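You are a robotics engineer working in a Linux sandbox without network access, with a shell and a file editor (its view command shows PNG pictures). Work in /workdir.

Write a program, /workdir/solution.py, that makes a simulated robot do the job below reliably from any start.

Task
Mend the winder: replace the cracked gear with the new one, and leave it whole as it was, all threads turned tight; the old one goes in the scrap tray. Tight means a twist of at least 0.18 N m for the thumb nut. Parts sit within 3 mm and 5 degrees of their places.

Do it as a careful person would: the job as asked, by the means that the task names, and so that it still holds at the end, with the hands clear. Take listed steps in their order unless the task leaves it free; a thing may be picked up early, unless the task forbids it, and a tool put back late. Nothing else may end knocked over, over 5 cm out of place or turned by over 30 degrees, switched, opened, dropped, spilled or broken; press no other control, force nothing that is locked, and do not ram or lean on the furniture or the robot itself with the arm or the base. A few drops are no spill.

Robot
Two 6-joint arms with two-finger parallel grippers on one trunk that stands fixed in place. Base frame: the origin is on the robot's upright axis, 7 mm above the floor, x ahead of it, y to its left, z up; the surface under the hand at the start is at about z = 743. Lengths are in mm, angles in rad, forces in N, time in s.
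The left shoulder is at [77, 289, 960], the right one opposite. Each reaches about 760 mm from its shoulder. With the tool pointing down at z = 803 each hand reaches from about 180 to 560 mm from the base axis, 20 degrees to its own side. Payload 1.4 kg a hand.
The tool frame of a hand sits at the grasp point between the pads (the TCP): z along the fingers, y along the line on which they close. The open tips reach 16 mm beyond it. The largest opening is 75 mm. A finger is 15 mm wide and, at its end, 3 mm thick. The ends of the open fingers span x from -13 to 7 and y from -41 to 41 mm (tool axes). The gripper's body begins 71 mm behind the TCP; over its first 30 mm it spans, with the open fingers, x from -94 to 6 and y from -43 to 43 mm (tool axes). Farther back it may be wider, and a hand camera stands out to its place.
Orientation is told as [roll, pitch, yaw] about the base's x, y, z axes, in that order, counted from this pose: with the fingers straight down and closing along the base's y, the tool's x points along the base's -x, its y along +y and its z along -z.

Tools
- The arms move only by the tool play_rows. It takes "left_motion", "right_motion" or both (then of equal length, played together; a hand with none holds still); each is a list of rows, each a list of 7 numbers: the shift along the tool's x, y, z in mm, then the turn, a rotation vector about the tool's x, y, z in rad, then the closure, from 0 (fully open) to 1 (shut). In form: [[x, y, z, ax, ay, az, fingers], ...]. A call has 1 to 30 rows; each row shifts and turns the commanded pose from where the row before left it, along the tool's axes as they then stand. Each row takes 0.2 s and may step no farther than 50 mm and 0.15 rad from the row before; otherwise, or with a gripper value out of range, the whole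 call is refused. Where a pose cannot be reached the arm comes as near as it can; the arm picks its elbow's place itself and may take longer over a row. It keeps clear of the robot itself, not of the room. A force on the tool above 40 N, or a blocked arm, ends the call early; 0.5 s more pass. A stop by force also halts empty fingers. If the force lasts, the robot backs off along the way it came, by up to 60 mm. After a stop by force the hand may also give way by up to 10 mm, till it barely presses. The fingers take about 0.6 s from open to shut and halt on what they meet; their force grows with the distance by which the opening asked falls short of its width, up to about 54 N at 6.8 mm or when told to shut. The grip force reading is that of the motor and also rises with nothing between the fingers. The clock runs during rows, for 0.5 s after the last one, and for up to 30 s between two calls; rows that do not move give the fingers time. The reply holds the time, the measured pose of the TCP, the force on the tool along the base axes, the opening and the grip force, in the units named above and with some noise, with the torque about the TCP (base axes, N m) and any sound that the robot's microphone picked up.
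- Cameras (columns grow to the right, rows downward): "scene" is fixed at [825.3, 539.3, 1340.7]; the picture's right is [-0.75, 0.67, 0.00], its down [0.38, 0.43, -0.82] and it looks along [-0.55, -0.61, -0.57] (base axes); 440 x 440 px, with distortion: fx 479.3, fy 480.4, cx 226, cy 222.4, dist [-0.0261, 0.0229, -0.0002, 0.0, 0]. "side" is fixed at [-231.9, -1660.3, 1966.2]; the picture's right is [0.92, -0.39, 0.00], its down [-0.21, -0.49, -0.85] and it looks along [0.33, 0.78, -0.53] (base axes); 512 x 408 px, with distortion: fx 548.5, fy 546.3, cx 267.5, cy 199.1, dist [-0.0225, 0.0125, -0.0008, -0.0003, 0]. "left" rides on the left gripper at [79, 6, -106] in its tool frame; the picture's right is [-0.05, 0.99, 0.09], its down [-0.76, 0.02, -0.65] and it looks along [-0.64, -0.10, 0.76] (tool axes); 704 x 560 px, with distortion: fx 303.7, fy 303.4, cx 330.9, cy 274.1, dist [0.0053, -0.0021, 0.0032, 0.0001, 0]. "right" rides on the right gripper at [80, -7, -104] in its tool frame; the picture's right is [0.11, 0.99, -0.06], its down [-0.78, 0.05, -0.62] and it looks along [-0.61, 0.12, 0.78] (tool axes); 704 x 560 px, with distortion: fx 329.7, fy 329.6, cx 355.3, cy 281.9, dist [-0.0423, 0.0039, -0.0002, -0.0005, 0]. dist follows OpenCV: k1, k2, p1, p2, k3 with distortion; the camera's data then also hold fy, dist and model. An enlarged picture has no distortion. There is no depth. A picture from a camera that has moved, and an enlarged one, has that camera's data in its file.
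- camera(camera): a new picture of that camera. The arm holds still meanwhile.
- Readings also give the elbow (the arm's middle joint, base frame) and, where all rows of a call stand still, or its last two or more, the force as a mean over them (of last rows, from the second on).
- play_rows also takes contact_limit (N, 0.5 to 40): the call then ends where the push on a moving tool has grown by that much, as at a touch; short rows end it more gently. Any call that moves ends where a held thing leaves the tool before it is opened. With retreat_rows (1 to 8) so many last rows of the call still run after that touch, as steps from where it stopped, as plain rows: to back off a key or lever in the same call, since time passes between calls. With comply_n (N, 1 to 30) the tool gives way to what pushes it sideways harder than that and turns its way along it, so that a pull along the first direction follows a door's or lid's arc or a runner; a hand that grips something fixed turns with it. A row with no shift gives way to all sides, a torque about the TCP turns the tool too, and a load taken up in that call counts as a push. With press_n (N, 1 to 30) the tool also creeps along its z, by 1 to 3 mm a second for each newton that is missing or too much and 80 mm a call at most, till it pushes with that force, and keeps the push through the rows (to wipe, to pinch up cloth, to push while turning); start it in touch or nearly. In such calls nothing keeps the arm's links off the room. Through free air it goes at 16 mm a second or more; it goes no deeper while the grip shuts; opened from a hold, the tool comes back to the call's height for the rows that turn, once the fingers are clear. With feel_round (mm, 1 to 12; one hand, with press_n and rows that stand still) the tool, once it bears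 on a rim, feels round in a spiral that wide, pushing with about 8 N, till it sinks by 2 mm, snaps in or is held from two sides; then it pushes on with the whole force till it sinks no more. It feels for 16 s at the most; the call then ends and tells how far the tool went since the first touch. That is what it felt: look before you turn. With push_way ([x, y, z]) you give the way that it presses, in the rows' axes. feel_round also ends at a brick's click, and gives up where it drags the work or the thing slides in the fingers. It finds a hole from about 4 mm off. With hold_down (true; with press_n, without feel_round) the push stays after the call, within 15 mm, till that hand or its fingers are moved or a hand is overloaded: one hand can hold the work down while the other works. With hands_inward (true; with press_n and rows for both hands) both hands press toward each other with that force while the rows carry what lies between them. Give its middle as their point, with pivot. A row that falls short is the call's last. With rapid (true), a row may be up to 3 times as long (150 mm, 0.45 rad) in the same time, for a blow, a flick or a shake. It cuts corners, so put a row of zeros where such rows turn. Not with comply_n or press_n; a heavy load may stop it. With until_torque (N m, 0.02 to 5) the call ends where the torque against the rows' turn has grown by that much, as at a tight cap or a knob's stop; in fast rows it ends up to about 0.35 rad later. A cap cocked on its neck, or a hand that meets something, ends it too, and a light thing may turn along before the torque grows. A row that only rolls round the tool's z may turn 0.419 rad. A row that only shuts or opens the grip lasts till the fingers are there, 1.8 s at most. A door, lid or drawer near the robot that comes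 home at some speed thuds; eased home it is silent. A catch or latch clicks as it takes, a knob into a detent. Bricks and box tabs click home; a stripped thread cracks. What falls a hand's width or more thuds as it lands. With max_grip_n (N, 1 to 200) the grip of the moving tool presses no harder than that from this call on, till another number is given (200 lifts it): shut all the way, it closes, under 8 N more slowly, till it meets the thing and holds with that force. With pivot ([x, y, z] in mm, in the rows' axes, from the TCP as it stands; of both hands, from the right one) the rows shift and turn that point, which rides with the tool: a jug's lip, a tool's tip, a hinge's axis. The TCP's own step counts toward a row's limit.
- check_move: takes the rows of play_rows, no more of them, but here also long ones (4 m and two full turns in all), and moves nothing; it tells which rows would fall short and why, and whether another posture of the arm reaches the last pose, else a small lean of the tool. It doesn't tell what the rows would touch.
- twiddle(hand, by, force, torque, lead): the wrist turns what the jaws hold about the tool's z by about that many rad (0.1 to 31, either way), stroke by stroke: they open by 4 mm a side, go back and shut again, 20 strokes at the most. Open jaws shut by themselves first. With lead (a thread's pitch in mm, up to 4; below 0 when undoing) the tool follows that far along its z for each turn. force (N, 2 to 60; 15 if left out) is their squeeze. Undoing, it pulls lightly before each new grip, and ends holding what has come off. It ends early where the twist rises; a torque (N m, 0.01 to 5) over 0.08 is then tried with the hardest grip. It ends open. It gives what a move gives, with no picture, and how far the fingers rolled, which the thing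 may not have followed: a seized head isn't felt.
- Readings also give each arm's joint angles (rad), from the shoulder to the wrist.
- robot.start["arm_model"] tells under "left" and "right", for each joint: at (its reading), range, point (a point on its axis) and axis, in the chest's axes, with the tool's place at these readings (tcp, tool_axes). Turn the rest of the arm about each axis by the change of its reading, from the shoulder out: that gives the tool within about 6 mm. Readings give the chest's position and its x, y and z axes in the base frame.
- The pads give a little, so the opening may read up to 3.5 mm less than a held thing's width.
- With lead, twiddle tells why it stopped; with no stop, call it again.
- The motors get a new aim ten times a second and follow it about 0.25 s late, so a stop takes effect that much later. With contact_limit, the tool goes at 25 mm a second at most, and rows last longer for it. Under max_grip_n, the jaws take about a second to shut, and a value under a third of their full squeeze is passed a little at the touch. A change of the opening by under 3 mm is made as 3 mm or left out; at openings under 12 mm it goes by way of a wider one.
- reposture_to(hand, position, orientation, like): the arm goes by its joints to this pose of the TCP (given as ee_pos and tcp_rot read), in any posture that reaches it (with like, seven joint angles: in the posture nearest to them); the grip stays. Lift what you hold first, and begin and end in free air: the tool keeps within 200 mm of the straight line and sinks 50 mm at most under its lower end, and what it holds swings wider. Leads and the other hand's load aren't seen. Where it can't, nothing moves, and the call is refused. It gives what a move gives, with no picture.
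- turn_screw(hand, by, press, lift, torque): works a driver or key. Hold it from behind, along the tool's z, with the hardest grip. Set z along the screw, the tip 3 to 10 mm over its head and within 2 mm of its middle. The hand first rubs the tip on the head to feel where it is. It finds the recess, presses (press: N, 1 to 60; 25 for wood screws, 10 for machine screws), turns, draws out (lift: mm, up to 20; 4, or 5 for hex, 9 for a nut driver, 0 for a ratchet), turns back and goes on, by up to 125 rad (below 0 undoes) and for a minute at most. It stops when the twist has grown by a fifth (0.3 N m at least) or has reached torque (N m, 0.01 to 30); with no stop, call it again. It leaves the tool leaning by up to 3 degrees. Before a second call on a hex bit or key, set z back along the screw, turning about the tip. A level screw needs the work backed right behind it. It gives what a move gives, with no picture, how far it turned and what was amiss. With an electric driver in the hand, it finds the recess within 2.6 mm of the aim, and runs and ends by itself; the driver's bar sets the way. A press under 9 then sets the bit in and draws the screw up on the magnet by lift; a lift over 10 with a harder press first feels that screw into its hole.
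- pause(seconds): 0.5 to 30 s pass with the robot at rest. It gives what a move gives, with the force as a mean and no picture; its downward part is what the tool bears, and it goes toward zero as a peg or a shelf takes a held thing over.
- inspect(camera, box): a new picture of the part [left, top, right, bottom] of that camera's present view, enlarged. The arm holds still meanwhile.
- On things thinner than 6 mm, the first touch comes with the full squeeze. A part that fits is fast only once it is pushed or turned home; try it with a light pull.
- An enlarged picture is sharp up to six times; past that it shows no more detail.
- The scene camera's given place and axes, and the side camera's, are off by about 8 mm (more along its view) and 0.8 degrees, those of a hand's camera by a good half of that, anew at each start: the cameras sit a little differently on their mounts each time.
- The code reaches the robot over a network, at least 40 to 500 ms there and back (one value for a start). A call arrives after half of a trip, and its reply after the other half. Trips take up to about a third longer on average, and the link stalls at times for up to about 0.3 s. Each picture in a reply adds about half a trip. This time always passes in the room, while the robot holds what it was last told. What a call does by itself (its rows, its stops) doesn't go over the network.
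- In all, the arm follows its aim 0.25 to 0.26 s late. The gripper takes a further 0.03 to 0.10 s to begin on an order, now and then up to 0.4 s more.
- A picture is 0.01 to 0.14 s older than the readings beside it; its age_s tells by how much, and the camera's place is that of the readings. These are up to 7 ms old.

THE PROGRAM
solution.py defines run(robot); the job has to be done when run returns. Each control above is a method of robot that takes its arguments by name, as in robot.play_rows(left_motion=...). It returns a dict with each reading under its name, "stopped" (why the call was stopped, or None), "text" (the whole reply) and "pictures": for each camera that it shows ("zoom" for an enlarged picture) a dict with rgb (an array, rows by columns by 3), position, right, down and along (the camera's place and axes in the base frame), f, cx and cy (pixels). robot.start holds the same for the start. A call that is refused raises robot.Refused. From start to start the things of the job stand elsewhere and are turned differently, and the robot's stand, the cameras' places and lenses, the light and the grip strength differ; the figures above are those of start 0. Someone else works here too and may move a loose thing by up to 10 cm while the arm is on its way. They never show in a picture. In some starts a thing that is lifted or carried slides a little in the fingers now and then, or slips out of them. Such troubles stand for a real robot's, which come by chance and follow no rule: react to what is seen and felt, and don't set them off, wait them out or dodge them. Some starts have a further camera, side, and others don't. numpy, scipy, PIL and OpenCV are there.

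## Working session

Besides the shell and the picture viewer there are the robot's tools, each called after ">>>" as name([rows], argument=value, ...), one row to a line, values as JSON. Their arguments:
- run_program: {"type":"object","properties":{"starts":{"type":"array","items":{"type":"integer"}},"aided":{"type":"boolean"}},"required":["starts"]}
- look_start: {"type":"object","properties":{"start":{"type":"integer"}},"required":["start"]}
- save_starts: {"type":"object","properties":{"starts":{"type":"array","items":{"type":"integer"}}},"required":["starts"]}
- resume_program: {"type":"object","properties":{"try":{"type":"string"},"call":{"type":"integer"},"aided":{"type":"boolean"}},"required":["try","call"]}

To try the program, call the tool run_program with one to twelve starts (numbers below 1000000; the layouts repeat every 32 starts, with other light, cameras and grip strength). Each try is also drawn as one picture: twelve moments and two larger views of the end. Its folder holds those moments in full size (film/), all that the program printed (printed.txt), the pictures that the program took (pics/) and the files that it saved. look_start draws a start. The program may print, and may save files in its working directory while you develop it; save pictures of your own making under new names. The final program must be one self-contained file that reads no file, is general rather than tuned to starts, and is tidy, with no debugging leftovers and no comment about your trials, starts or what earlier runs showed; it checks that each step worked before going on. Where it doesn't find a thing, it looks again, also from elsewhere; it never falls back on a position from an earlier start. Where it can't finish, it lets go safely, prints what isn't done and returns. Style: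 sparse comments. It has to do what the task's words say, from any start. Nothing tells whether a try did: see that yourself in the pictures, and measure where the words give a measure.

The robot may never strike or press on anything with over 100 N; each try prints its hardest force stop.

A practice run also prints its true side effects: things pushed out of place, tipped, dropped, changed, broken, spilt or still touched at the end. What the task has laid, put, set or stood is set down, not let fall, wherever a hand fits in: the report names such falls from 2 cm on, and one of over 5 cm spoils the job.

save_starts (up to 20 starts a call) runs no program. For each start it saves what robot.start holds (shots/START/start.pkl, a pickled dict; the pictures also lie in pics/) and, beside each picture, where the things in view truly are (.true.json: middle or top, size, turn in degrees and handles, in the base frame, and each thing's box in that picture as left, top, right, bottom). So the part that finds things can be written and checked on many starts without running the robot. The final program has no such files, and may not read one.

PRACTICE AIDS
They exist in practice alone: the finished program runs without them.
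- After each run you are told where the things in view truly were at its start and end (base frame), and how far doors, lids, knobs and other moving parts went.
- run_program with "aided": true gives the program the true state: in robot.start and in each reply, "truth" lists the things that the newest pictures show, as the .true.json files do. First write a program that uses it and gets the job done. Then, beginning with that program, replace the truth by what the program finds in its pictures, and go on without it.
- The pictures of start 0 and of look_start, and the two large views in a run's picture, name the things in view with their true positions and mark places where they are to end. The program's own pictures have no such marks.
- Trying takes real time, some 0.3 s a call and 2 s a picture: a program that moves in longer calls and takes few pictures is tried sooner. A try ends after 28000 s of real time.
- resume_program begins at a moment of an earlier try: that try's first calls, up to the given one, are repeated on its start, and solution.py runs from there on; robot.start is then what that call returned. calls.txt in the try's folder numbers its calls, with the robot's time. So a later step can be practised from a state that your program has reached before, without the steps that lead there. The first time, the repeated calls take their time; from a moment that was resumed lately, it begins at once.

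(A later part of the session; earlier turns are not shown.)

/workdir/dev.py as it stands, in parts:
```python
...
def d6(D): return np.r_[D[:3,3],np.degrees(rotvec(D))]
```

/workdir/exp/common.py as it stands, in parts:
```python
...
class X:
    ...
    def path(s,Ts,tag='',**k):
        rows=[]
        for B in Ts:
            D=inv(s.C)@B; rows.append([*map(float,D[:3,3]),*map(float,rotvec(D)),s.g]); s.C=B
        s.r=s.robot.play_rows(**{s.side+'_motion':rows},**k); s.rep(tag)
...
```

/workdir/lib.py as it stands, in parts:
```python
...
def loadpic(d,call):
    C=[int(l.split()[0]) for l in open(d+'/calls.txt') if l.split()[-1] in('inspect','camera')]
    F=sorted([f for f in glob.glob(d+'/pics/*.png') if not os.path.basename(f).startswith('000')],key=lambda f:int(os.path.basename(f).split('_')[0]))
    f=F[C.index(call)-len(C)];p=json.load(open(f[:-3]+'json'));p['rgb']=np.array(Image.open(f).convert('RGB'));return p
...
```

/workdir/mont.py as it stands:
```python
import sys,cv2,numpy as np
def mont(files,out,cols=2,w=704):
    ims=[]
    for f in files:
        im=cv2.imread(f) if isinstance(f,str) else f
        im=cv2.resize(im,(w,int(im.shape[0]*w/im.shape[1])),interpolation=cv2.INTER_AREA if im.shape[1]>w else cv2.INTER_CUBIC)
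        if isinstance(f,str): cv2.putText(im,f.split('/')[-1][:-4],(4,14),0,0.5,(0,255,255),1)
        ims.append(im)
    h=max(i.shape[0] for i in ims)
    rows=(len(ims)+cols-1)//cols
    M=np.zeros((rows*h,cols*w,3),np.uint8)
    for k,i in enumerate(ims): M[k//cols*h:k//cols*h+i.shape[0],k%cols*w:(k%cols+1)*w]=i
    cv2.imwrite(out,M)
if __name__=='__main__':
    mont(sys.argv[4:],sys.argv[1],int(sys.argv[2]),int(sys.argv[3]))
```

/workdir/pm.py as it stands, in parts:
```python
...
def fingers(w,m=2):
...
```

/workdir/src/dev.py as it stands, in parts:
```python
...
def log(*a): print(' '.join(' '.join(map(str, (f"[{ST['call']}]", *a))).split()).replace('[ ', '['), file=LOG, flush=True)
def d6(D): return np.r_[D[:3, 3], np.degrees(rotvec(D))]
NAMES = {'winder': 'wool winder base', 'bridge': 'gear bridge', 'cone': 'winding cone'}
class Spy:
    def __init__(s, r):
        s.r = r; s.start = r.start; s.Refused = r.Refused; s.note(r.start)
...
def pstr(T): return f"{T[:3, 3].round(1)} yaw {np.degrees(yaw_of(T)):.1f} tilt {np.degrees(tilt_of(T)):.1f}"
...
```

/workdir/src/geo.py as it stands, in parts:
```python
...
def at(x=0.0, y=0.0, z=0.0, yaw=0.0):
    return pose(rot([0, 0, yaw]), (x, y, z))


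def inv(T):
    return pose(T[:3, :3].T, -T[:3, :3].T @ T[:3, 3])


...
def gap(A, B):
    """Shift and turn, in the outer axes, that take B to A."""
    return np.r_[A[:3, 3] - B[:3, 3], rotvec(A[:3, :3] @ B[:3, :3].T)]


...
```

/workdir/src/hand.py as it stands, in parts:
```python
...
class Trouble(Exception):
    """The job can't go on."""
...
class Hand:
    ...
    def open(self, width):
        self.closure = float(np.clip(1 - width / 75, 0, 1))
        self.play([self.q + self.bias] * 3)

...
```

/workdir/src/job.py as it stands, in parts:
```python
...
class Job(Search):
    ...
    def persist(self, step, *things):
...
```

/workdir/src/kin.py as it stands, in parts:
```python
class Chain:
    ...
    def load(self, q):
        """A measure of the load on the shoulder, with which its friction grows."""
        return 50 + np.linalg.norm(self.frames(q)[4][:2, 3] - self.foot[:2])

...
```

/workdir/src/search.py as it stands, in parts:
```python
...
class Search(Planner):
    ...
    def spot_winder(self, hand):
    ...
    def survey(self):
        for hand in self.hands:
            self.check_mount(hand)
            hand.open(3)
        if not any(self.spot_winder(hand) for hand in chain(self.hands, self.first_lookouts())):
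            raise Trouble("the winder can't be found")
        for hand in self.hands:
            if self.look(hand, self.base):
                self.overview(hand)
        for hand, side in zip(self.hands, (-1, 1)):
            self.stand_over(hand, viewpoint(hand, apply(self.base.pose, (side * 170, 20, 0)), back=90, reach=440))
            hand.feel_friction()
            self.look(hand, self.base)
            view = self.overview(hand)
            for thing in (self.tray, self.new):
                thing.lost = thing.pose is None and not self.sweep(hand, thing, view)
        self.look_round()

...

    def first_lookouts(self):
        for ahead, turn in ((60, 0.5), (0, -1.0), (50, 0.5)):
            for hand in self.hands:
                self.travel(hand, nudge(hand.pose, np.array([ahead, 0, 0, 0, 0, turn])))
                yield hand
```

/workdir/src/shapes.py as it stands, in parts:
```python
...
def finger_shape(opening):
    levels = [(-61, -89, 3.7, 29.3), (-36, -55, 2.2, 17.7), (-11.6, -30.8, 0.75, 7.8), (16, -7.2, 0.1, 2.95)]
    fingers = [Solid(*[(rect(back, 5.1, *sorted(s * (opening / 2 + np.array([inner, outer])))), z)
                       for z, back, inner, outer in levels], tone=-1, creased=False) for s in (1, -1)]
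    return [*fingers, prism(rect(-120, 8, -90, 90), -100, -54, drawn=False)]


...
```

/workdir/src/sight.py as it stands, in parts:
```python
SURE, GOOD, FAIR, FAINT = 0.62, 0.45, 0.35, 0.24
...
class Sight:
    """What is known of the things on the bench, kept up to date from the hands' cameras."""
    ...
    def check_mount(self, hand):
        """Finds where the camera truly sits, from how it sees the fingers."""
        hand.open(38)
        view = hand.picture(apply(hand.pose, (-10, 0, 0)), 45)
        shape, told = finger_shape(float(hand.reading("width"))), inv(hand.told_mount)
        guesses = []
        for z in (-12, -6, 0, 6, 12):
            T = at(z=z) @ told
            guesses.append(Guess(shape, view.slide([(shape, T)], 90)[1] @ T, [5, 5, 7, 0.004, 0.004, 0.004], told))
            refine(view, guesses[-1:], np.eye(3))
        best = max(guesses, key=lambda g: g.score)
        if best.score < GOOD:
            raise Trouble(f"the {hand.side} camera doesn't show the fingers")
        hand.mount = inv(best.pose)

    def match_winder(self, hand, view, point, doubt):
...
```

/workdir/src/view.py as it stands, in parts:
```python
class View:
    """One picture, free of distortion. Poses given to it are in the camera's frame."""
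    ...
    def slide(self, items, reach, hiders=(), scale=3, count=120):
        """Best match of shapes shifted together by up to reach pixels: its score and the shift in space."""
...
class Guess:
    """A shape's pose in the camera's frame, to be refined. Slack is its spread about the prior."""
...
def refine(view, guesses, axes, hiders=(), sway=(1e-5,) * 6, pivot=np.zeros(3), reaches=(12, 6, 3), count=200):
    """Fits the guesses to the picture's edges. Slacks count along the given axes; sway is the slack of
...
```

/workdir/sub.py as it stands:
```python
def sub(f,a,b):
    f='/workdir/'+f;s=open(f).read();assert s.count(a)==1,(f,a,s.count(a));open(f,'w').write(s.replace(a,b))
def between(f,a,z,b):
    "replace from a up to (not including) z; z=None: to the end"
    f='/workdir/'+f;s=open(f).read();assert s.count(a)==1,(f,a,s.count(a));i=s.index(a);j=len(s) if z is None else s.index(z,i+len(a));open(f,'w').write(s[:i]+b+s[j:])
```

```bash
cd /workdir && cat > /tmp/cm.py <<'E'
exec(open('/workdir/lib.py').read())
R=[]
for d in sorted(glob.glob('runs/04[45]_start*')):
    F=sorted(glob.glob(d+'/ck_*.pkl'))
    c=pickle.load(open(F[0],'rb'))
    for h,call in zip(c['hands'],(2,5)):
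        v=View(loadpic(d,call));shape=finger_shape(38);out=[]
        true=inv(h['mount'])
        for off in ((0,0,0),(9,-9,27),(-9,9,-27)):
            told=at(*off)@true if any(off) else inv(h['told_mount'])
            G=[];t0=time.time()
            for z in range(-36,37,6):
                T=at(z=z)@told
                G.append(Guess(shape,v.slide([(shape,T)],120)[1]@T,[5,5,7,.004,.004,.004],told))
                refine(v,G[-1:],np.eye(3))
            b=max(G,key=lambda g:g.score)
            wrong=[g.score for g in G if np.linalg.norm(gap(g.pose,true)[:3])>4]
            out.append((b.score,max(wrong,default=0),np.linalg.norm(gap(b.pose,true)[:3])))
        R.append(out)
R=np.array(R);print(time.time()-t0)
for k in range(3): print(np.sort(R[:,k,0])[:8],np.sort(R[:,k,1])[-5:],np.sort(R[:,k,2])[-5:])
E
./py /tmp/cm.py; cat src/plan.py
```

```text
0.1878979206085205
[0.7  0.72 0.72 0.72 0.74 0.74 0.74 0.74] [0.45 0.45 0.45 0.46 0.47] [0.72 0.73 0.73 0.74 0.77]
[0.73 0.73 0.74 0.74 0.74 0.75 0.75 0.77] [0.46 0.47 0.47 0.47 0.53] [0.66 0.67 0.71 0.75 0.86]
[0.73 0.73 0.73 0.75 0.75 0.75 0.75 0.76] [0.45 0.45 0.47 0.47 0.53] [0.62 0.68 0.7  0.86 0.98]


SIGHT_LINES = np.concatenate([np.linspace((80, 0, -105), (20, y, -20), 30) for y in (-12, 0, 12)])
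Plan = namedtuple("Plan", "cost hand grasp jaws goal")
Stroke = namedtuple("Stroke", "hand grasp low high")


def grasp_on(handle, yaw, lean):
    G = tool((0, 0, 0), yaw, lean)
    pad, tips = apply(G, (-min(8 * abs(lean), 2.5), 0, 11)), apply(G, [(-7.2, 0, 16), (5.1, 0, 16)])
    return at(handle.x - pad[0], handle.y - pad[1], handle.z - tips[:, 2].min()) @ G


def edge_grasps(bar, spare):
    """Grasps on a bar that has rolled: by its sides, by two opposite edges, or by its faces."""
    for k, handle in enumerate(bar.handles):
        for roll in (*np.arange(-3, 4) / 4, np.pi / 2, -np.pi / 2):
            rise, width = bar.high[1] * abs(np.sin(roll)), (bar.high - bar.low)[1:] @ np.abs(rot([roll, 0, 0])[1, 1:])
            edges = Handle(0, 0, -max(3, 1 + rise) if abs(roll) < 1 else 8, width)
            for yaw in (0, np.pi):
                for lean in np.arange(-2, 4) * 0.25:
                    G = pose(rot([roll, 0, 0]), bar.centre + (handle.x, 0, 0)) @ grasp_on(edges, yaw, lean)
                    if (tilt := tilt_of(bar.pose @ G @ pose(DOWN))) < 0.9:
                        yield k / 2 + tilt ** 2 + np.sin(2 * roll) ** 2, G, edges.jaws(spare)


def grasps_on(thing, cramped):
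    """All grasps, each with its cost and the jaws' widths. The awkward ones serve only to get out of a tight place."""
    spare = 12 if cramped else 24
    if thing.askew and not thing.neck:
        return edge_grasps(thing, spare)
    if thing.fallen:
        (x, y, _), neck = thing.pose[:3, 2], np.array(thing.neck[:3])
        grasps = [inv(thing.pose) @ tool(apply(thing.pose, neck), np.arctan2(y, x) + flip, lean) @ at(z=-10)
                  for flip in (0, np.pi) for lean in np.arange(-4, 6) * 0.15]
        return [(tilt_of(G @ pose(DOWN)) + 2 * abs(roll), nudge(G, np.r_[[0] * 5, roll], neck), thing.neck.jaws(spare))
                for G in grasps for roll in (0, -0.35, 0.35)[:1 + 2 * cramped]]
    yaws = np.arange(24) * np.pi / 12 if thing.neck else (0, np.pi)
    leans = [*np.arange(-5, 6) * 0.15, 0.82, 0.88] if cramped else np.arange(-1, 6) * 0.15
    return [(k + 2 * (lean - 0.25) ** 2, grasp_on(handle, yaw, lean), handle.jaws(spare))
            for k, handle in enumerate(thing.handles if cramped else thing.handles[:1 if thing.neck else 3])
            for yaw in yaws for lean in leans]


def room_for(opening):
    return np.r_[hand_points(opening), SIGHT_LINES]


def strain(hand, T, rise, least=0.08):
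    """How awkward a tool pose is for the arm; infinite if it can't rise that far from there."""
    cost = 0.0
    for z in (rise, 0):
        q = hand.joints(at(z=z) @ T, 1)
        room = hand.chain.room(q)
        if room < least:
            return np.inf
        cost += 0.015 / room + 0.06 * q[5] ** 2 + 0.15 * q[4] ** 2
    ahead = clearance(hand.chain.forward(q))
    balks = sum(np.linalg.norm(gap(T, B) / ([28] * 3 + [0.29] * 3)) < 1 for B in hand.balked)
    return cost + 2 / ahead + balks if ahead > 80 * least else np.inf


def rough_plans(thing, choices, sites):
    """Batches of plans for those sites that seem within reach, ever sparser as they get worse."""
    pairs, found = [pair for pair in product(choices, sites) if len(pair[1][1])], [np.zeros((0, 5))]
    for k, ((own, hand, grasp, *_), (T, places, cost)) in enumerate(pairs):
        offset = hand.joints(thing.pose @ grasp, 1) - hand.chain.solve(thing.pose @ grasp)
        low, high = (hand.chain.solve(at(z=z) @ T @ grasp, places) + offset for z in (0, 60))
        x, y, _ = (places + apply(T @ grasp, hand.chain.wrist) - hand.chain.foot).T
        fits = (hand.chain.room(np.array([low, high])).min(0) > 0.05) & (places[:, 0] + clearance(T @ grasp) > -15)
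        # A part that stays lying has to lie across the arm, where the wrist can tip it.
        fits &= (tilt_of(T) <= thing.steady) | (np.abs(x * T[0, 2] + y * T[1, 2]) < 0.2 * np.hypot(x, y))
        cost = cost + own + 0.06 * low[:, 5] ** 2 + (np.hypot(x, y) / 500 - 0.66) ** 2
        found.append(np.column_stack([cost, np.full(len(cost), k), places])[fits])
    found = np.concatenate(found)
    ranks = np.unique(np.geomspace(100, 100 + len(found), 3000).round().astype(int))[:-1] - 100
    for batch in np.array_split(found[np.argsort(found[:, 0])[ranks]], 20):
        picks = [(cost, *pairs[int(k)], place) for cost, k, *place in batch]
        yield [choice._replace(cost=cost, goal=at(*place) @ site[0]) for cost, choice, site, place in picks]


class Planner(Sight):
    """Chooses hands, grasps, places and ways."""

    def __init__(self, robot):
        super().__init__(robot)
        self.overviews, self.sheets, self.votes, self.top, self.bare = [], [], 0, None, None

    def stretch(self, points):
        """How far the nearer arm has to reach."""
        return np.min([np.linalg.norm((points - hand.chain.foot)[..., :2], axis=-1) for hand in self.hands], 0)

    def options(self, thing, T, choices=None, cramped=False):
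        """The ways to hold the thing at this pose, the easiest first."""
        if choices is None:
            own = Terrain([thing], -np.inf, 2)
            choices = [Plan(cost, hand, G, jaws, T) for cost, G, jaws in grasps_on(thing, cramped)
                       if own.depth(apply(thing.pose @ G, hand_points(jaws.opening))) < 0 for hand in self.hands]
        # Held far from its middle, the bridge cants and jams on the shafts.
        if thing is self.bridge and T[2, 3] > self.table + 25:
            choices = [p for p in choices if abs(p.grasp[0, 3]) < 45]
        held = bool(self.holder(thing))
        others = Terrain(self.known(thing), self.table, 2 if cramped else 6)
        rise = 20 if cramped else max(thing.high[2] - thing.handles[0].z, thing.depth) + 15
        sunk = max(3 * thing.askew, self.table - thing.bottom(T)) + 3 * held
        found = []
        for cost, hand, grasp, jaws, _ in choices:
            cost += strain(hand, T @ grasp, rise, 0.04 if held or cramped else 0.08)
            if cost < np.inf and others.depth(apply(T @ grasp, room_for(jaws.opening))) < 1 + sunk:
                found.append(Plan(cost, hand, grasp, jaws, T))
        return sorted(found, key=lambda p: p.cost)

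    def holds(self, thing, cramped=False):
        if hand := self.holder(thing):
            return [Plan(0, hand, inv(hand.grip), thing.jaws, thing.pose)]
        return self.options(thing, thing.pose, None, cramped)

    def direct(self, thing, goals, choices, cramped=False):
        plans = [plan for goal in goals for plan in self.options(thing, goal, choices, cramped)]
        return min(plans, key=lambda p: p.cost, default=None)

    def in_one_go(self, thing, goals):
        return self.direct(thing, goals, self.holds(thing)) or self.direct(thing, goals, self.holds(thing, True), True)

    def next_leg(self, thing, goals):
        """A plan to one of the goals, or else to a place on the table from which there is one; and which of the two."""
        stops = self.spots(thing, (thing.pose[:3, 3] + goals[0][:3, 3]) / 2)
        for cramped, stops in zip((False, True), tee(stops)):
            if plan := self.direct(thing, goals, self.holds(thing, cramped), cramped):
                return plan, True
            for stop in stops:
                if self.direct(thing, goals, self.options(thing, stop.goal, None, cramped), cramped):
                    return stop, False
        return None, False

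    def tray_spots(self):
        """Poses for a gear in the tray: in its middle, unless that is too far from the arm or too near to the body."""
        way = min(((hand.chain.foot - self.tray.middle)[:2] for hand in self.hands), key=np.linalg.norm)
        shift = unit(way) * max(0, np.linalg.norm(way) - 600) + (max(0, TRUNK + 90 - self.tray.middle[0]), 0)
        x, y = np.clip(shift @ self.tray.pose[:2, :2], (-27, -13), (27, 13))
        return [self.tray.pose @ at(x, y, TRAY_FLOOR, k * np.pi / 4) for k in range(8)]

    def seats(self, thing):
        """The poses in which the thing fits the winder as its gears now stand."""
        wheel, gear = (yaw_of(inv(self.base.pose) @ t.pose) * t.seated for t in (self.wheel, self.new))
        spin = {self.new: wrap(-wheel * 40 / 14, np.pi / 7), self.crank: wrap(wheel, np.pi / 2),
                self.cone: wrap(gear, np.pi / 2)}
        turns = np.arange(0, 2 * np.pi - 0.01, thing.period or np.pi / 3)
        return [self.base.pose @ thing.seat @ at(yaw=turn + spin.get(thing, 0)) for turn in turns]

    def span(self, hand, grasp, terrain):
        """The widest turn that the hand can make on the thumb nut with this grasp."""
        seat, turns, P = self.base.pose @ self.nut.seat, np.arange(-16, 17) * 0.1, hand_points(46)
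        x, y, _ = -apply(inv(seat), hand.chain.foot)
        grasp = at(yaw=np.arctan2(y, x) - yaw_of(grasp @ pose(DOWN))) @ grasp
        poses = [seat @ at(yaw=turn) @ grasp for turn in turns]
        free = [strain(hand, T, 38) < np.inf and terrain.depth(apply(T, P)) < 0 for T in poses]
        runs = list(accumulate(free, lambda run, ok: (run + 1) * ok))
        last = int(np.argmax(runs))
        return Stroke(hand, grasp, turns[last] - 0.1 * (runs[last] - 1), turns[last])

    def stroke(self):
        terrain = Terrain(self.known(self.nut), self.table, 4)
        held = [(hand, inv(hand.grip)) for hand in self.hands if hand.held is self.nut]
        grasps = held or [(hand, grasp_on(self.nut.handles[0], 0, 0.1 * k)) for hand in self.hands for k in range(7)]
        strokes = [self.span(hand, grasp, terrain) for hand, grasp in grasps]
        best = max(strokes, key=lambda s: s.high - s.low - 1.2 * tilt_of(s.grasp @ pose(DOWN)))
        if best.high - best.low < (0 if held else 0.3):
            raise Trouble("no hand can turn the thumb nut")
        return best

    def lane(self, thing):
        """The tool poses at which a part is going to be taken up and put in its place."""
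        goals = self.tray_spots() if thing is self.old else self.seats(thing)
        if plan := self.in_one_go(thing, goals):
            return [plan.goal @ plan.grasp, thing.pose @ plan.grasp]
        return [T @ plan.grasp for T in (thing.pose, goals[0]) for plan in self.options(thing, T, None, True)[:1]]

    def reserved(self, thing):
        """Points that the hands and the bridge will need once this thing is out of the way."""
        with self.without(thing, *[t for t in self.parts if t.seated]):
            _, grasp, low, high = self.stroke()
            tools = [self.base.pose @ self.nut.seat @ at(yaw=turn) @ grasp for turn in np.arange(low, high, 0.2)]
            tools += [T for other in self.parts if other is not thing for T in self.lane(other)]
        P = [apply(T, room_for(60)) for T in tools]
        if self.bridge.seated and self.old.seated and thing is not self.bridge:
            with self.without(thing, *[t for t in self.parts if t.seated]):
                for plan in islice(self.spots(self.bridge), 1):
                    P += [apply(plan.goal @ plan.grasp, hand_points(60)), apply(plan.goal, self.bridge.points)]
        return np.concatenate(P)

    def spots(self, thing, near=None, stance=np.eye(4)):
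        """Plans to put the thing on the table in this stance, the better ones first."""
        stance, needed = at(z=-thing.bottom(stance)) @ stance, self.reserved(thing)
        for cramped, margin in ((False, 6), (True, 6), (True, 2)):
            choices = [p for p in self.holds(thing, cramped)
                       if apply(stance @ p.grasp, hand_points(p.jaws.opening))[:, 2].min() > -4]
            terrain = Terrain(self.known(thing), self.table - 4, 2 * margin - 1)
            sites = self.sites(thing, thing.middle if near is None else near, stance, margin, needed)
            for batch in rough_plans(thing, choices[::len(choices) // 40 + 1], list(sites)) if choices else ():
                plans = [p._replace(cost=p.cost + strain(p.hand, p.goal @ p.grasp, 60)) for p in batch
                         if terrain.depth(apply(p.goal @ p.grasp, room_for(p.jaws.opening))) < 0]
                yield from sorted([p for p in plans if p.cost < np.inf], key=lambda p: p.cost)[:1]

    def sites(self, thing, near, stance, margin, needed):
        """For each turn of the thing, the places where it fits and their costs. At need the bridge may overhang."""
        overhang = ~self.top & (Terrain.points(0)[..., 0] > TRUNK + 25) & (thing.large and margin < 6)
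        bare = overhang | self.bare & (Terrain(self.known(thing), self.table, 0).grid < self.table + 1)
        spare = np.ones_like(bare)
        spare[tuple(Terrain.cells(needed[needed[:, 2] < self.table + thing.high[2] + 10]).T[::-1])] = False
        bare, spare, inland = (2 * cv2.distanceTransform(m.astype(np.uint8), cv2.DIST_L2, 3).clip(0, 500)
                               for m in (bare, spare, self.top))
        places = apply(self.base.pose, [(x, y, 0) for x in range(-400, 401, 12) for y in range(-220, 130, 6)])
        inland = inland[tuple(Terrain.cells(places).T[::-1])]
        remote = np.linalg.norm((places - near)[:, :2], axis=1) / 500
        remote += np.max([self.stretch(places) - 560, TRUNK + 165 - places[:, 0], 45 - inland / 2], 0).clip(0) / 90
        for T in (at(yaw=yaw_of(self.base.pose) + k * np.pi / 24) @ stance for k in range(48)):
            u, v = np.moveaxis(Terrain.cells(places[:, None, :2] + thinned(apply(T, thing.points)[:, :2], 8)), 2, 0)
            room, clear = bare[v, u].min(1), spare[v, u].min(1)
            swing = abs(yaw_of(T @ inv(thing.pose))) * thing.large
            cost = remote + swing / 4 + 7 / (room + 2) + 5 / (clear + 3) + 2 * (clear < 13)
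            fits = (room > margin) & (inland > 25 * thing.large)
            yield T, places[fits], cost[fits]

    def travel(self, hand, goal, high=False):
        """Takes the hand and its load over all that is in the way, to just above the goal."""
        # The cone's taper lets it hang far lower once it slides.
        droop = 25 * (hand.held is self.cone and not self.cone.fallen)
        terrain = Terrain(self.known(hand.held), self.table + (90 if high and not hand.held else 10 - droop), 16)
        openings = float(hand.reading("width")), 75 * (1 - hand.closure), 0
        P = np.concatenate([hand_points(round(opening)) for opening in openings])
        if hand.held:
            P = np.r_[P, apply(hand.grip @ at(z=-droop), hand.held.points)]

        def lifted(T):
            for _ in range(20):
                T = at(x=max(0, -clearance(hand.chain.forward(hand.joints(T, 1))))) @ T
                T = at(z=max(0, terrain.depth(apply(T, P)) + 12)) @ T
                q = hand.joints(T, 2)
                if hand.chain.room(q) > 0.04:
                    return T
                T = nudge(T, np.r_[0, 0, 0, rot([0, 0, q[0]]) @ (0, -0.05, 0)])
            raise Trouble(f"the {hand.side} arm can't reach far enough")

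        start, end = lifted(hand.pose), lifted(goal)
        if gap(start, hand.pose)[2] > 10 or hand.adrift:
            hand.glide(start, 8, learn=not hand.adrift)
        if hand.adrift:
            hand.regain_aim()
        a, b = hand.joints(start), hand.joints(end)
        if np.abs(b - a).max() < 0.01:
            return
        n = int(np.max(np.abs(b - a) / (0.055, 0.06, 0.08, 0.1, 0.1, 0.11))) + 2
        across = [hand.model(q, hand.errors) for q in np.linspace(a, b, n + 1)]
        tops = maximum_filter1d([T[2, 3] + terrain.depth(apply(T, P)) + 17 for T in across], 3)
        across = [lifted(at(z=max(0, z - T[2, 3])) @ T) for z, T in zip(tops, across)]
        if not hand.follow(line(hand.pose, across[0], 12) + across + line(across[-1], end, 12)):
            hand.balked.append(goal)
            raise Mishap(f"the {hand.side} arm was stopped on its way")

    def rest(self, hand):
        side = np.sign(hand.chain.foot[1])
        goal = tool((255, 380 * side, self.table + 200), 0.35 * side, 0.1)
        if np.linalg.norm(gap(goal, hand.pose)[:3]) > 40:
            self.travel(hand, goal, True)
```

```bash
cd /workdir && cat > /tmp/e.py <<'E'
import sys; sys.path.insert(0,'/workdir')
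from sub import *
sub('src/sight.py','''        """Finds where the camera truly sits, from how it sees the fingers."""''','''        """Finds where the camera truly sits, from how it sees the fingers. Tells whether both were seen."""''')
sub('src/sight.py','for z in (-12, -6, 0, 6, 12):','for z in range(-42, 43, 6):')
sub('src/sight.py','view.slide([(shape, T)], 90)[1] @ T, [5, 5, 7, 0.004, 0.004, 0.004], told))','view.slide([(shape, T)], 120)[1] @ T, [5, 5, 7, 0.004, 0.004, 0.004], told))')
sub('src/sight.py','''        if best.score < GOOD:
            raise Trouble(f"the {hand.side} camera doesn't show the fingers")
        hand.mount = inv(best.pose)
''','''        if best.score > SURE:
            hand.mount = inv(best.pose)
        return best.score > SURE
''')
sub('src/search.py','''            self.check_mount(hand)
''','''            if not any(map(self.check_mount, self.first_lookouts(hand))):
                raise Trouble(f"the {hand.side} camera doesn't show the fingers")
''')
sub('src/search.py','any(self.spot_winder(hand) for hand in chain(self.hands, self.first_lookouts()))','any(map(self.spot_winder, self.first_lookouts(*self.hands)))')
sub('src/search.py','''    def first_lookouts(self):
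        for ahead, turn in ((60, 0.5), (0, -1.0), (50, 0.5)):
            for hand in self.hands:
''','''    def first_lookouts(self, *hands):
        yield from hands
        for ahead, turn in ((60, 0.5), (0, -1.0), (50, 0.5)):
            for hand in hands:
''')
E
./py /tmp/e.py; grep -n "first_lookouts" src/*.py; sed -n 120,272p src/search.py; cat build.sh; cat exp/full.py
```

```text
src/search.py:291:            if not any(map(self.check_mount, self.first_lookouts(hand))):
src/search.py:294:        if not any(map(self.spot_winder, self.first_lookouts(*self.hands))):
src/search.py:314:    def first_lookouts(self, *hands):
        yield spun([at(z=z) @ T for T in places for z in ((0, 20, 40) if on_winder else (0,))], 0.14, span)
        if thing is self.bridge:
            rolls = [pose(rot([roll, 0, 0])) for roll in (-1, -0.5, 0.5, 1, np.pi / 2)]
            groups = [[R @ roll for R in spun([at()], 0.14)] for roll in rolls]
        else:
            groups = [spun(attitudes(), 0.35, 0.1 if thing is self.cone else span)]
        middles = [at(z=z) @ T for T in places for z in ((18, 42) if on_winder else (18,))]
        for turns in groups * thing.askew:
            yield [T @ R @ at(*-thing.centre) for T in middles for R in turns]

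    def best_match(self, hand, view, thing, groups, reach, unseen):
        return max((self.match(hand, view, thing, starts, reach, unseen) for starts in groups), key=lambda fit: fit[0])

    def recognise(self, hand, thing, place):
        self.get_sight(hand, place, 0)
        view, was = hand.picture(place, thing.radius + 55), thing.pose
        view.blank(self.hiders(hand, thing, *[t for t in self.things if thing.askew and (t.seated or t is self.tray)]))
        score, T = self.best_match(hand, view, thing, self.ways_to_lie(thing, place), 35 if thing.large else 65, 0.3)
        if score > FAIR:
            thing.pose = T
            self.get_sight(hand, thing.middle, thing.radius)
            view = hand.picture(thing.middle, thing.radius + 25)
            # The bridge looks much the same end for end, and shifted along itself.
            likes = spun([T @ at(x) for x in range(-56, 57, 28)], np.pi) if thing is self.bridge else [T]
            unseen = 0.6 if thing is self.tray and self.in_sight(hand, thing, 0.55) else 0.0
            score, thing.pose = self.best_match(hand, view, thing, [[T] for T in likes], 25, unseen)
            log("recognise", thing.name, round(score, 2), self.colour_fits(hand, view, thing), rel_str(self, thing))
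            needed = SURE if thing.large or not self.in_sight(hand, thing) else GOOD
            if score > needed and self.colour_fits(hand, view, thing):
                self.size_up(hand, thing)
                return True
        thing.pose = was
        return False

    def colour_fits(self, hand, view, thing):
        """Tells like shapes apart: the scrap tray is bare steel, not green, and the cracked gear has yellowed."""
        T = inv(hand.camera) @ thing.pose
        if thing is self.tray:
            red, green, _ = view.colours(view.project(apply(T, [0.7 * thing.points])))[0].T
            return np.quantile((green - red) / (green + red + 20), 0.8) < 0.06
        yellowed = view.warmth().colours(view.project(apply(T, [[thing.centre]]))).mean() > 170
        return thing not in (self.old, self.new) or yellowed == (thing is self.old)

    def size_up(self, hand, thing):
        """Notes how a thing lies that has just been found."""
        if thing.askew and tilt_of(thing.pose) < 0.15 and abs(thing.pose[2, 3] - self.table) < 8:
            self.level(hand, thing)
        thing.fallen = bool(thing.askew and tilt_of(thing.pose) > (0.6 if thing.neck else 0.1))
        if thing in (self.new, self.cone) and not thing.askew:
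            self.square_up(hand, thing)

    def level(self, hand, thing):
        """Takes the thing as standing flat on the table, if that fits the picture."""
        found, eye = thing.pose, hand.camera[:3, 3]
        ray = found[:3, 3] - eye
        thing.pose, thing.askew = at(*eye + ray * (self.table - eye[2]) / ray[2], yaw_of(found)), False
        if thing is self.bridge and tilt_of(found) > 0.04 or not self.look(hand, thing):
            thing.pose, thing.askew = found, True

    def sweep(self, hand, thing, view):
        """Takes a close look at what lies unexplained on the table, the nearest first."""
        near = (self.base if thing.pose is None else thing).middle
        view = copy(view)
        view.blank(self.hiders(hand, thing))
        spots = Terrain.points(self.table)[clutter(view, inv(hand.camera), self.table)[1] & self.top]
        spots = spots[(np.linalg.norm(spots - near, axis=1) < 420) & (self.stretch(spots) < 700)]
        for _ in range(5):
            close = []
            while len(spots) and np.sum(close) < thing.radius * 2.5:
                spots = np.delete(spots, np.flatnonzero(close), 0)
                first = spots[np.argsort(np.linalg.norm(spots - near, axis=1))[:1]]
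                close = np.linalg.norm(spots - first, axis=1) < min(2 * thing.radius, 130)
            if not len(spots):
                break
            if self.recognise(hand, thing, spots[close].mean(0)):
                return True
            spots = spots[~close]
        return False

    def rummage(self, hand, thing):
        """Looks below where a part was last, then on the table, then on the winder and in the tray."""
        nooks = apply(self.base.pose, [(-80, 0, 0), (0, 0, 0), (80, 0, 0), (-60, 85, 0), (60, 85, 0)])
        nooks = sorted([*nooks, self.tray.pose[:3, 3]], key=lambda p: np.linalg.norm(p - thing.middle))
        return (self.recognise(hand, thing, np.r_[thing.middle[:2], self.table + 10])
                or self.sweep(hand, thing, hand.picture())
                or any(self.recognise(hand, thing, place) for place in nooks))

    def find(self, thing):
        known = thing.pose is not None
        sides = apply(self.base.pose, [(230, 30, 0), (-230, 30, 0)])
        for k, hand in enumerate(self.lookouts(*([np.r_[thing.middle[:2], self.table]] if known else sides))):
            thing.askew |= k > 1 and thing in self.parts and known
            if thing is self.base:
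                found = self.look(hand, thing) or self.spot_winder(hand)
            elif thing.askew:
                self.look(hand, self.base)
                found = self.rummage(hand, thing)
            else:
                self.look(hand, self.base)
                found = known and self.look(hand, thing, reach=20) or self.sweep(hand, thing, hand.picture())
            if found:
                thing.lost = False
                return
        raise Trouble(f"the {thing.name} can't be found")

    def take_stock(self, *points):
        """Makes sure that nobody has moved the loose things round these points."""
        for thing in filter(self.stands, [self.tray, *self.parts]):
            if np.linalg.norm((points - thing.middle)[:, :2], axis=1).min() < 150 + thing.radius:
                was, hands = thing.pose, sorted(self.hands, key=lambda h: np.linalg.norm(h.pose[:3, 3] - thing.middle))
                eyes = chain((h for h in hands if self.in_sight(h, thing)), islice(self.lookouts(thing.middle), 1))
                seen = any(self.look(hand, thing, reach=20) for hand in eyes)
                thing.pose = was
                if not seen:
                    raise Mishap(f"the {thing.name} isn't where it was", thing)

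    def overview(self, hand):
        """Adds a whole picture to what is known of the table and of the leaflet that stands on it."""
        view = hand.picture()
        view.blank(self.hiders(hand, self.leaflet))
        self.overviews.append((view, inv(hand.camera)))
        self.place_leaflet(*self.overviews[-1])
        self.map_table()
        return view

    def place_leaflet(self, view, eye):
        """Takes the pose behind the winder at whose rim the overviews so far step up most to white."""
        self.sheets = self.sheets or [self.base.pose @ at(y=150, yaw=a) for a in np.arange(-0.5, 0.5, 0.02)]
        places = np.array([(x, y, 0) for x in range(-170, 171, 5) for y in range(-90, 101, 4)])
        P, votes = places[:, None] + np.r_[leaflet_rim(-5), leaflet_rim(5)], []
        for T in self.sheets:
            colours, seen = ground(view, apply(eye @ T, P))
            step = np.subtract(*np.hsplit(colours.min(2), 2)) * np.logical_and(*np.hsplit(seen, 2))
            votes.append(np.clip(step / 0.2, -1, 1).sum(1))
        self.votes = self.votes + np.array(votes)
        turn, place = np.unravel_index(self.votes.argmax(), self.votes.shape)
        if self.votes.max() > 25:
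            self.leaflet.pose = self.sheets[turn] @ at(*places[place])

    def table_edge(self):
        """The line nearest to the winder along which the colour steps in all overviews, as a frame."""
        y, x = np.mgrid[-60:-330:-2, -400:401:8]
        frames = [self.base.pose @ at(yaw=a) for a in np.arange(-0.6, 0.6, 0.009)]
        votes = 0
        for view, eye in self.overviews:
            lines = []
            for T in frames:
                colours, seen = ground(view, apply(eye @ T, np.dstack([x, y, 0 * x])))
                seen = seen[4:] & seen[:-4]
                steps = np.clip(colours[4:] - colours[:-4], -0.12, 0.12) * seen[..., None]
                lines.append(np.linalg.norm(steps.sum(1), axis=1) / (seen.sum(1) + 25))
            votes = votes + cv2.dilate(np.array(lines), np.ones((3, 3)))
        first = np.argmax(votes.max(0) >= 0.75 * votes.max())
#!/bin/bash
# build.sh            -> final program (log lines stripped);  build.sh exp/x.py -> dev build with that run()
cd /workdir/src
cat geo.py kin.py mesh.py view.py shapes.py hand.py things.py sight.py plan.py search.py job.py > ../solution.py
cd ..
if [ -n "$1" ]; then cat src/dev.py "$@" >> solution.py; else sed -i -E '/^ +log\(/d' solution.py; fi
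python3 -m py_compile solution.py && wc -l solution.py
import traceback
def run(robot):
    job = resume(robot) if 'STATE' in globals() else Job(Spy(robot))
    try:
        for k, (name, *step) in enumerate(job.steps()):
            if k < getattr(job, 'done', 0): continue
            job.persist(*step); job.done = k + 1; checkpoint(job, name)
        log('ALL DONE')
    except Exception: log('FAILED', traceback.format_exc()[-500:])
```

View /workdir/runs/046_start1045/film.png

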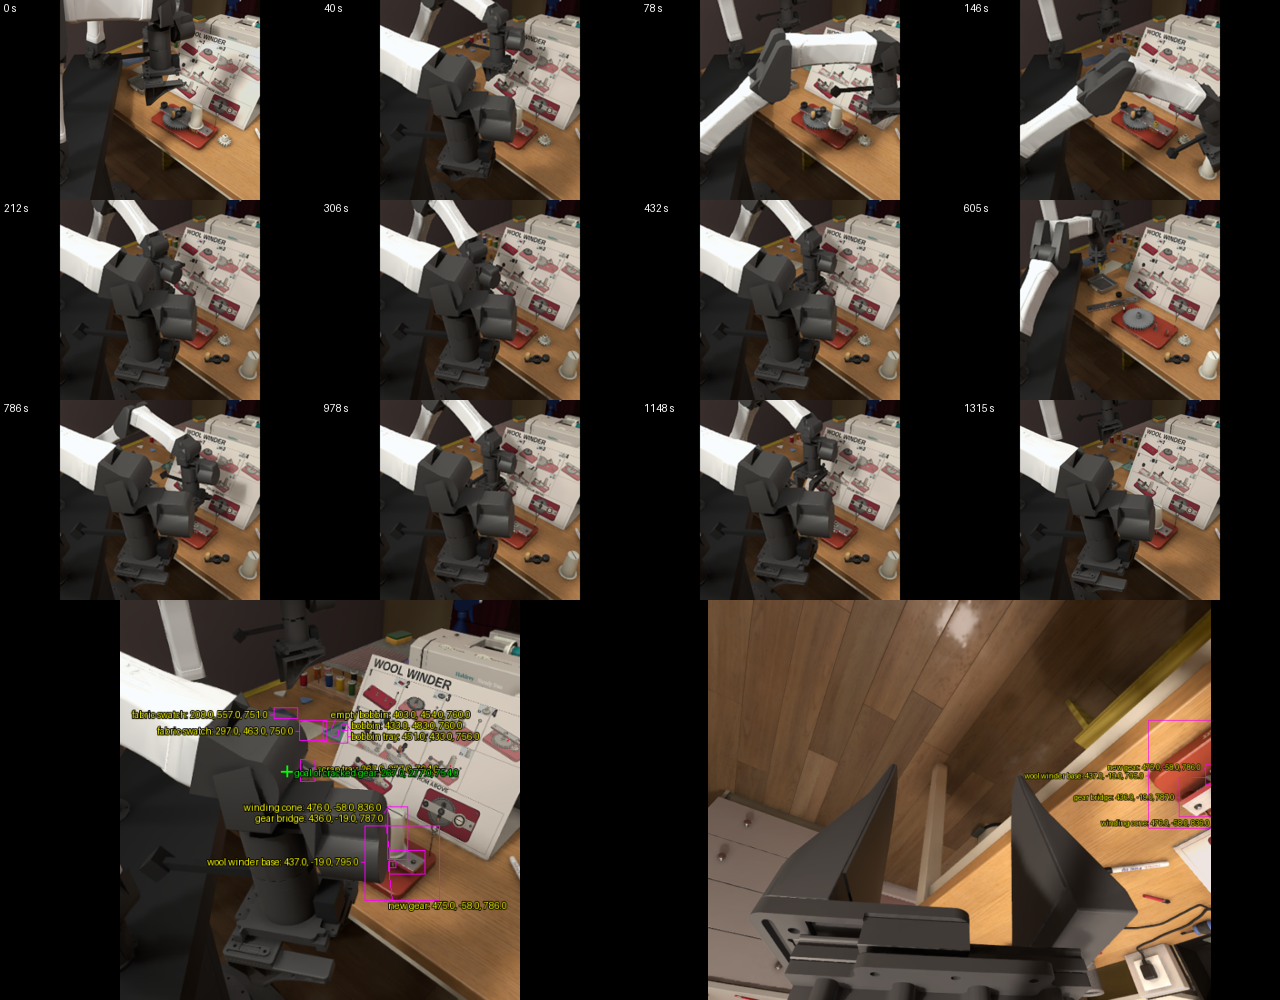

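```bash
cd /workdir && F=$(ls runs/046_start1045/pics/*.png | sort -V | tail -8); ./py mont.py /tmp/m.png 4 400 $F; cat sum.sh; ls exp
```

```text
#!/bin/bash
# sum.sh run : one short report per start
for d in /workdir/runs/$(printf %03d $1)_*; do echo "== $(basename $d): $(grep CHECKPOINT $d/log.txt | tail -1 | cut -c1-80)"; grep -E "MISHAP|ALL DONE|upright" $d/log.txt | cut -c1-120 | head -${2:-8}; grep FAILED $d/log.txt | tail -c 130; done
body.py
common.py
drop.py
drop2.py
e1.py
e10.py
e11.py
e12.py
e13.py
e14.py
e15.py
e16.py
e2.py
e3.py
e4.py
e5.py
e6.py
e7.py
e8.py
e9.py
fit_arm.py
fit_fingers.py
fit_parts.py
full.py
knock.py
mc.py
mc1.py
mc20.py
ortho.py
short.py
t_bias.py
t_find.py
t_hunt.py
t_leaf.py
t_leaf2.py
t_nut.py
t_nut2.py
t_plan.py
t_sight.py
t_slide.py
t_sq.py
t_table.py
twin.py
```

View /tmp/m.png

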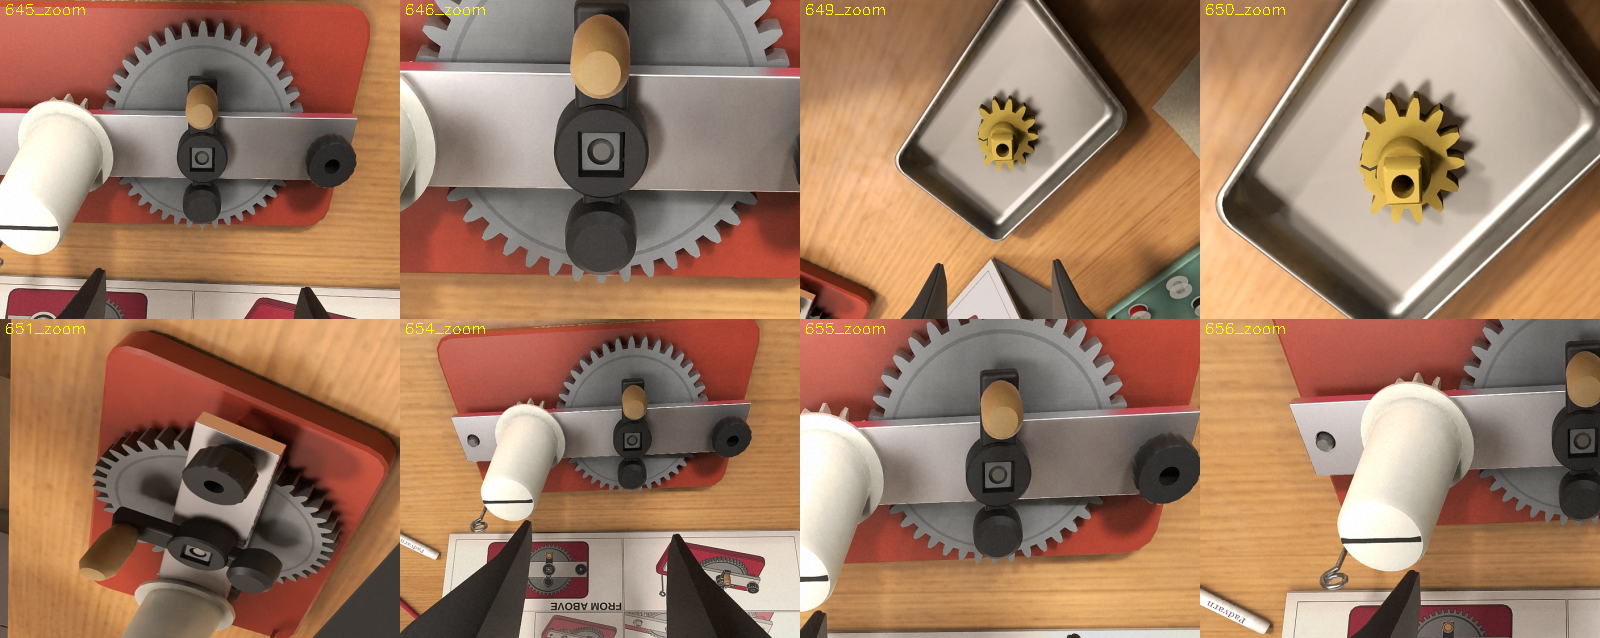

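```bash
cd /workdir && mkdir -p old/src42 && cp src/* old/src42/ && cat > exp/mount.py <<'E'
import traceback
_cm = Sight.check_mount
N = {}
def _check(self, hand):
    r = _cm(self, hand)
    N[hand.side] = N.get(hand.side, 0) + 1
    log('MOUNT', hand.side, r, d6(inv(hand.mount) @ hand.told_mount), pstr(hand.pose))
    if N[hand.side] < 4:
        hand.mount = hand.told_mount
        return False
    return r
Sight.check_mount = _check
def run(robot):
    job = Job(Spy(robot))
    try:
        job.persist(job.survey)
        log('ALL DONE')
    except Exception: log('FAILED', traceback.format_exc()[-500:])
E
./build.sh exp/mount.py
```

```text
2198 solution.py
```

>>> run_program(starts=[1041,230], aided=true)

```text
start 1041: the program ran to its end; ended at 137 s after 70 calls; force stops 0; side effects: none; picture: runs/048_start1041/film.png
truly, at the start (base frame, mm): wool winder base middle [442.0, -159.0, 803.0], turned -79.0 degrees; large gear middle [437.0, -132.0, 794.0], turned -79.0 degrees; new gear middle [498.0, -346.0, 774.0], turned -39.0 degrees; gear bridge middle [442.0, -159.0, 794.0], turned -79.0 degrees; crank middle [437.0, -132.0, 819.0], turned -79.0 degrees; winding cone middle [453.0, -212.0, 843.0], turned -79.0 degrees; thumb nut middle [422.0, -59.0, 808.0], turned -79.0 degrees; cracked gear middle [456.0, -212.0, 794.0], turned -79.0 degrees; scrap tray top [393.0, 134.0, 761.0], turned -68.0 degrees; scrap tray middle [393.0, 134.0, 771.0], turned -68.0 degrees; leaflet middle [633.0, -141.0, 890.0], turned -78.0 degrees; pen cap middle [570.0, -479.0, 764.0], turned -57.0 degrees; fabric swatch middle [542.0, 272.0, 758.0], its own corners [[451.0, 297.0, 758.0], [475.0, 212.0, 758.0], [630.0, 249.0, 758.0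], [606.0, 334.0, 758.0]], 100% lying open; felt pen middle [622.0, -445.0, 763.0], turned -57.0 degrees
truly, at the end (base frame, mm): wool winder base middle [442.0, -159.0, 803.0], turned -79.0 degrees; large gear middle [437.0, -132.0, 794.0], turned -79.0 degrees; new gear middle [498.0, -346.0, 774.0], turned -39.0 degrees; gear bridge middle [442.0, -159.0, 794.0], turned -79.0 degrees; crank middle [437.0, -132.0, 819.0], turned -79.0 degrees; winding cone middle [453.0, -212.0, 843.0], turned -79.0 degrees; thumb nut middle [422.0, -59.0, 808.0], turned -79.0 degrees; cracked gear middle [456.0, -212.0, 794.0], turned -79.0 degrees; scrap tray top [393.0, 134.0, 761.0], turned -68.0 degrees; scrap tray middle [393.0, 134.0, 771.0], turned -68.0 degrees; fabric swatch middle [542.0, 272.0, 758.0], its own corners [[451.0, 297.0, 758.0], [475.0, 212.0, 758.0], [630.0, 249.0, 758.0], [606.0, 334.0, 758.0]], 100% lying open; leaflet middle [633.0, -141.0, 890.0], turned -78.0 degrees; empty bobbin middle [685.0, 176.0, 767.0], turned -77.0 degrees; empty bobbin middle [674.0, 223.0, 767.0], turned -77.0 degrees; pen cap middle [570.0, -479.0, 764.0], turned -57.0 degrees; bobbin tray middle [706.0, 180.0, 763.0], turned -77.0 degrees
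truly, parts that move: thread tension dial turns from 0 (shut) to 110 (open) degrees: 41.1 at the start, 41.1 to 41.1 on the way, 41.1 at the end; needle position dial turns from 0 (shut) to 48 (open) degrees: 24 at the start, 24 to 24 on the way, 24 at the end; stitch length dial turns from 0 (shut) to 200 (open) degrees: 100 at the start, 100 to 100 on the way, 100 at the end; reverse lever slides from 0 (shut) to 20 (open) mm: -0 at the start, -0 to -0 on the way, -0 at the end; thread take-up lever slides from 0 (shut) to 34 (open) mm: 0 at the start, 0 to 0 on the way, 0 at the end; stitch selector dial turns from 0 (shut) to 180 (open) degrees: 60 at the start, 60 to 60 on the way, 60 at the end

start 230: the program ran to its end; ended at 132 s after 70 calls; force stops 0; side effects: none; picture: runs/048_start230/film.png
truly, at the start (base frame, mm): wool winder base middle [471.0, 57.0, 794.0], turned -42.0 degrees; large gear middle [451.0, 75.0, 785.0], turned -42.0 degrees; new gear middle [610.0, -103.0, 765.0], turned -35.0 degrees; gear bridge middle [471.0, 57.0, 785.0], turned -42.0 degrees; crank middle [451.0, 75.0, 810.0], turned -42.0 degrees; winding cone middle [512.0, 21.0, 834.0], turned -42.0 degrees; thumb nut middle [395.0, 125.0, 799.0], turned -42.0 degrees; cracked gear middle [514.0, 23.0, 785.0], turned -42.0 degrees; scrap tray top [320.0, 217.0, 752.0], turned -34.0 degrees; scrap tray middle [320.0, 217.0, 762.0], turned -34.0 degrees; thread take-up lever middle [642.0, 332.0, 1020.0], slid to 0.0 (shut 0.0, open 34.0); leaflet middle [651.0, 169.0, 881.0], turned -42.0 degrees; fabric swatch middle [336.0, 451.0, 749.0], its own corners [[248.0, 418.0, 748.0], [317.0, 363.0, 748.0], [421.0, 484.0, 749.0], [351.0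, 539.0, 748.0]], 100% lying open; bobbin middle [513.0, 386.0, 758.0], turned -42.0 degrees; empty bobbin middle [477.0, 418.0, 758.0], turned -42.0 degrees; empty bobbin middle [441.0, 450.0, 758.0], turned -42.0 degrees
truly, at the end (base frame, mm): wool winder base middle [471.0, 57.0, 794.0], turned -42.0 degrees; large gear middle [451.0, 75.0, 785.0], turned -42.0 degrees; new gear middle [610.0, -103.0, 765.0], turned -35.0 degrees; gear bridge middle [471.0, 57.0, 785.0], turned -42.0 degrees; crank middle [451.0, 75.0, 810.0], turned -42.0 degrees; winding cone middle [512.0, 21.0, 834.0], turned -42.0 degrees; thumb nut middle [395.0, 125.0, 799.0], turned -42.0 degrees; cracked gear middle [514.0, 23.0, 785.0], turned -42.0 degrees; scrap tray top [320.0, 217.0, 752.0], turned -34.0 degrees; scrap tray middle [320.0, 217.0, 762.0], turned -34.0 degrees; fabric swatch middle [336.0, 451.0, 749.0], its own corners [[248.0, 418.0, 748.0], [317.0, 363.0, 748.0], [421.0, 484.0, 749.0], [351.0, 539.0, 748.0]], 100% lying open; empty bobbin middle [441.0, 450.0, 758.0], turned -42.0 degrees; empty bobbin middle [477.0, 418.0, 758.0], turned -42.0 degrees; bobbin tray middle [492.0, 433.0, 754.0], turned -42.0 degrees; fabric swatch middle [239.0, 537.0, 749.0], its own corners [[147.0, 518.0, 749.0], [207.0, 453.0, 750.0], [328.0, 557.0, 749.0], [268.0, 621.0, 749.0]], 100% lying open; thimble middle [412.0, 516.0, 759.0], turned -30.0 degrees
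truly, parts that move: thread take-up lever slides from 0 (shut) to 34 (open) mm: 0 at the start, 0 to 0 on the way, 0 at the end; thread tension dial turns from 0 (shut) to 110 (open) degrees: 41.1 at the start, 41.1 to 41.1 on the way, 41.1 at the end; needle position dial turns from 0 (shut) to 48 (open) degrees: 24 at the start, 24 to 24 on the way, 24 at the end; bobbin cover slides from 0 (shut) to 32 (open) mm: 0 at the start, 0 to 0 on the way, 0 at the end
```

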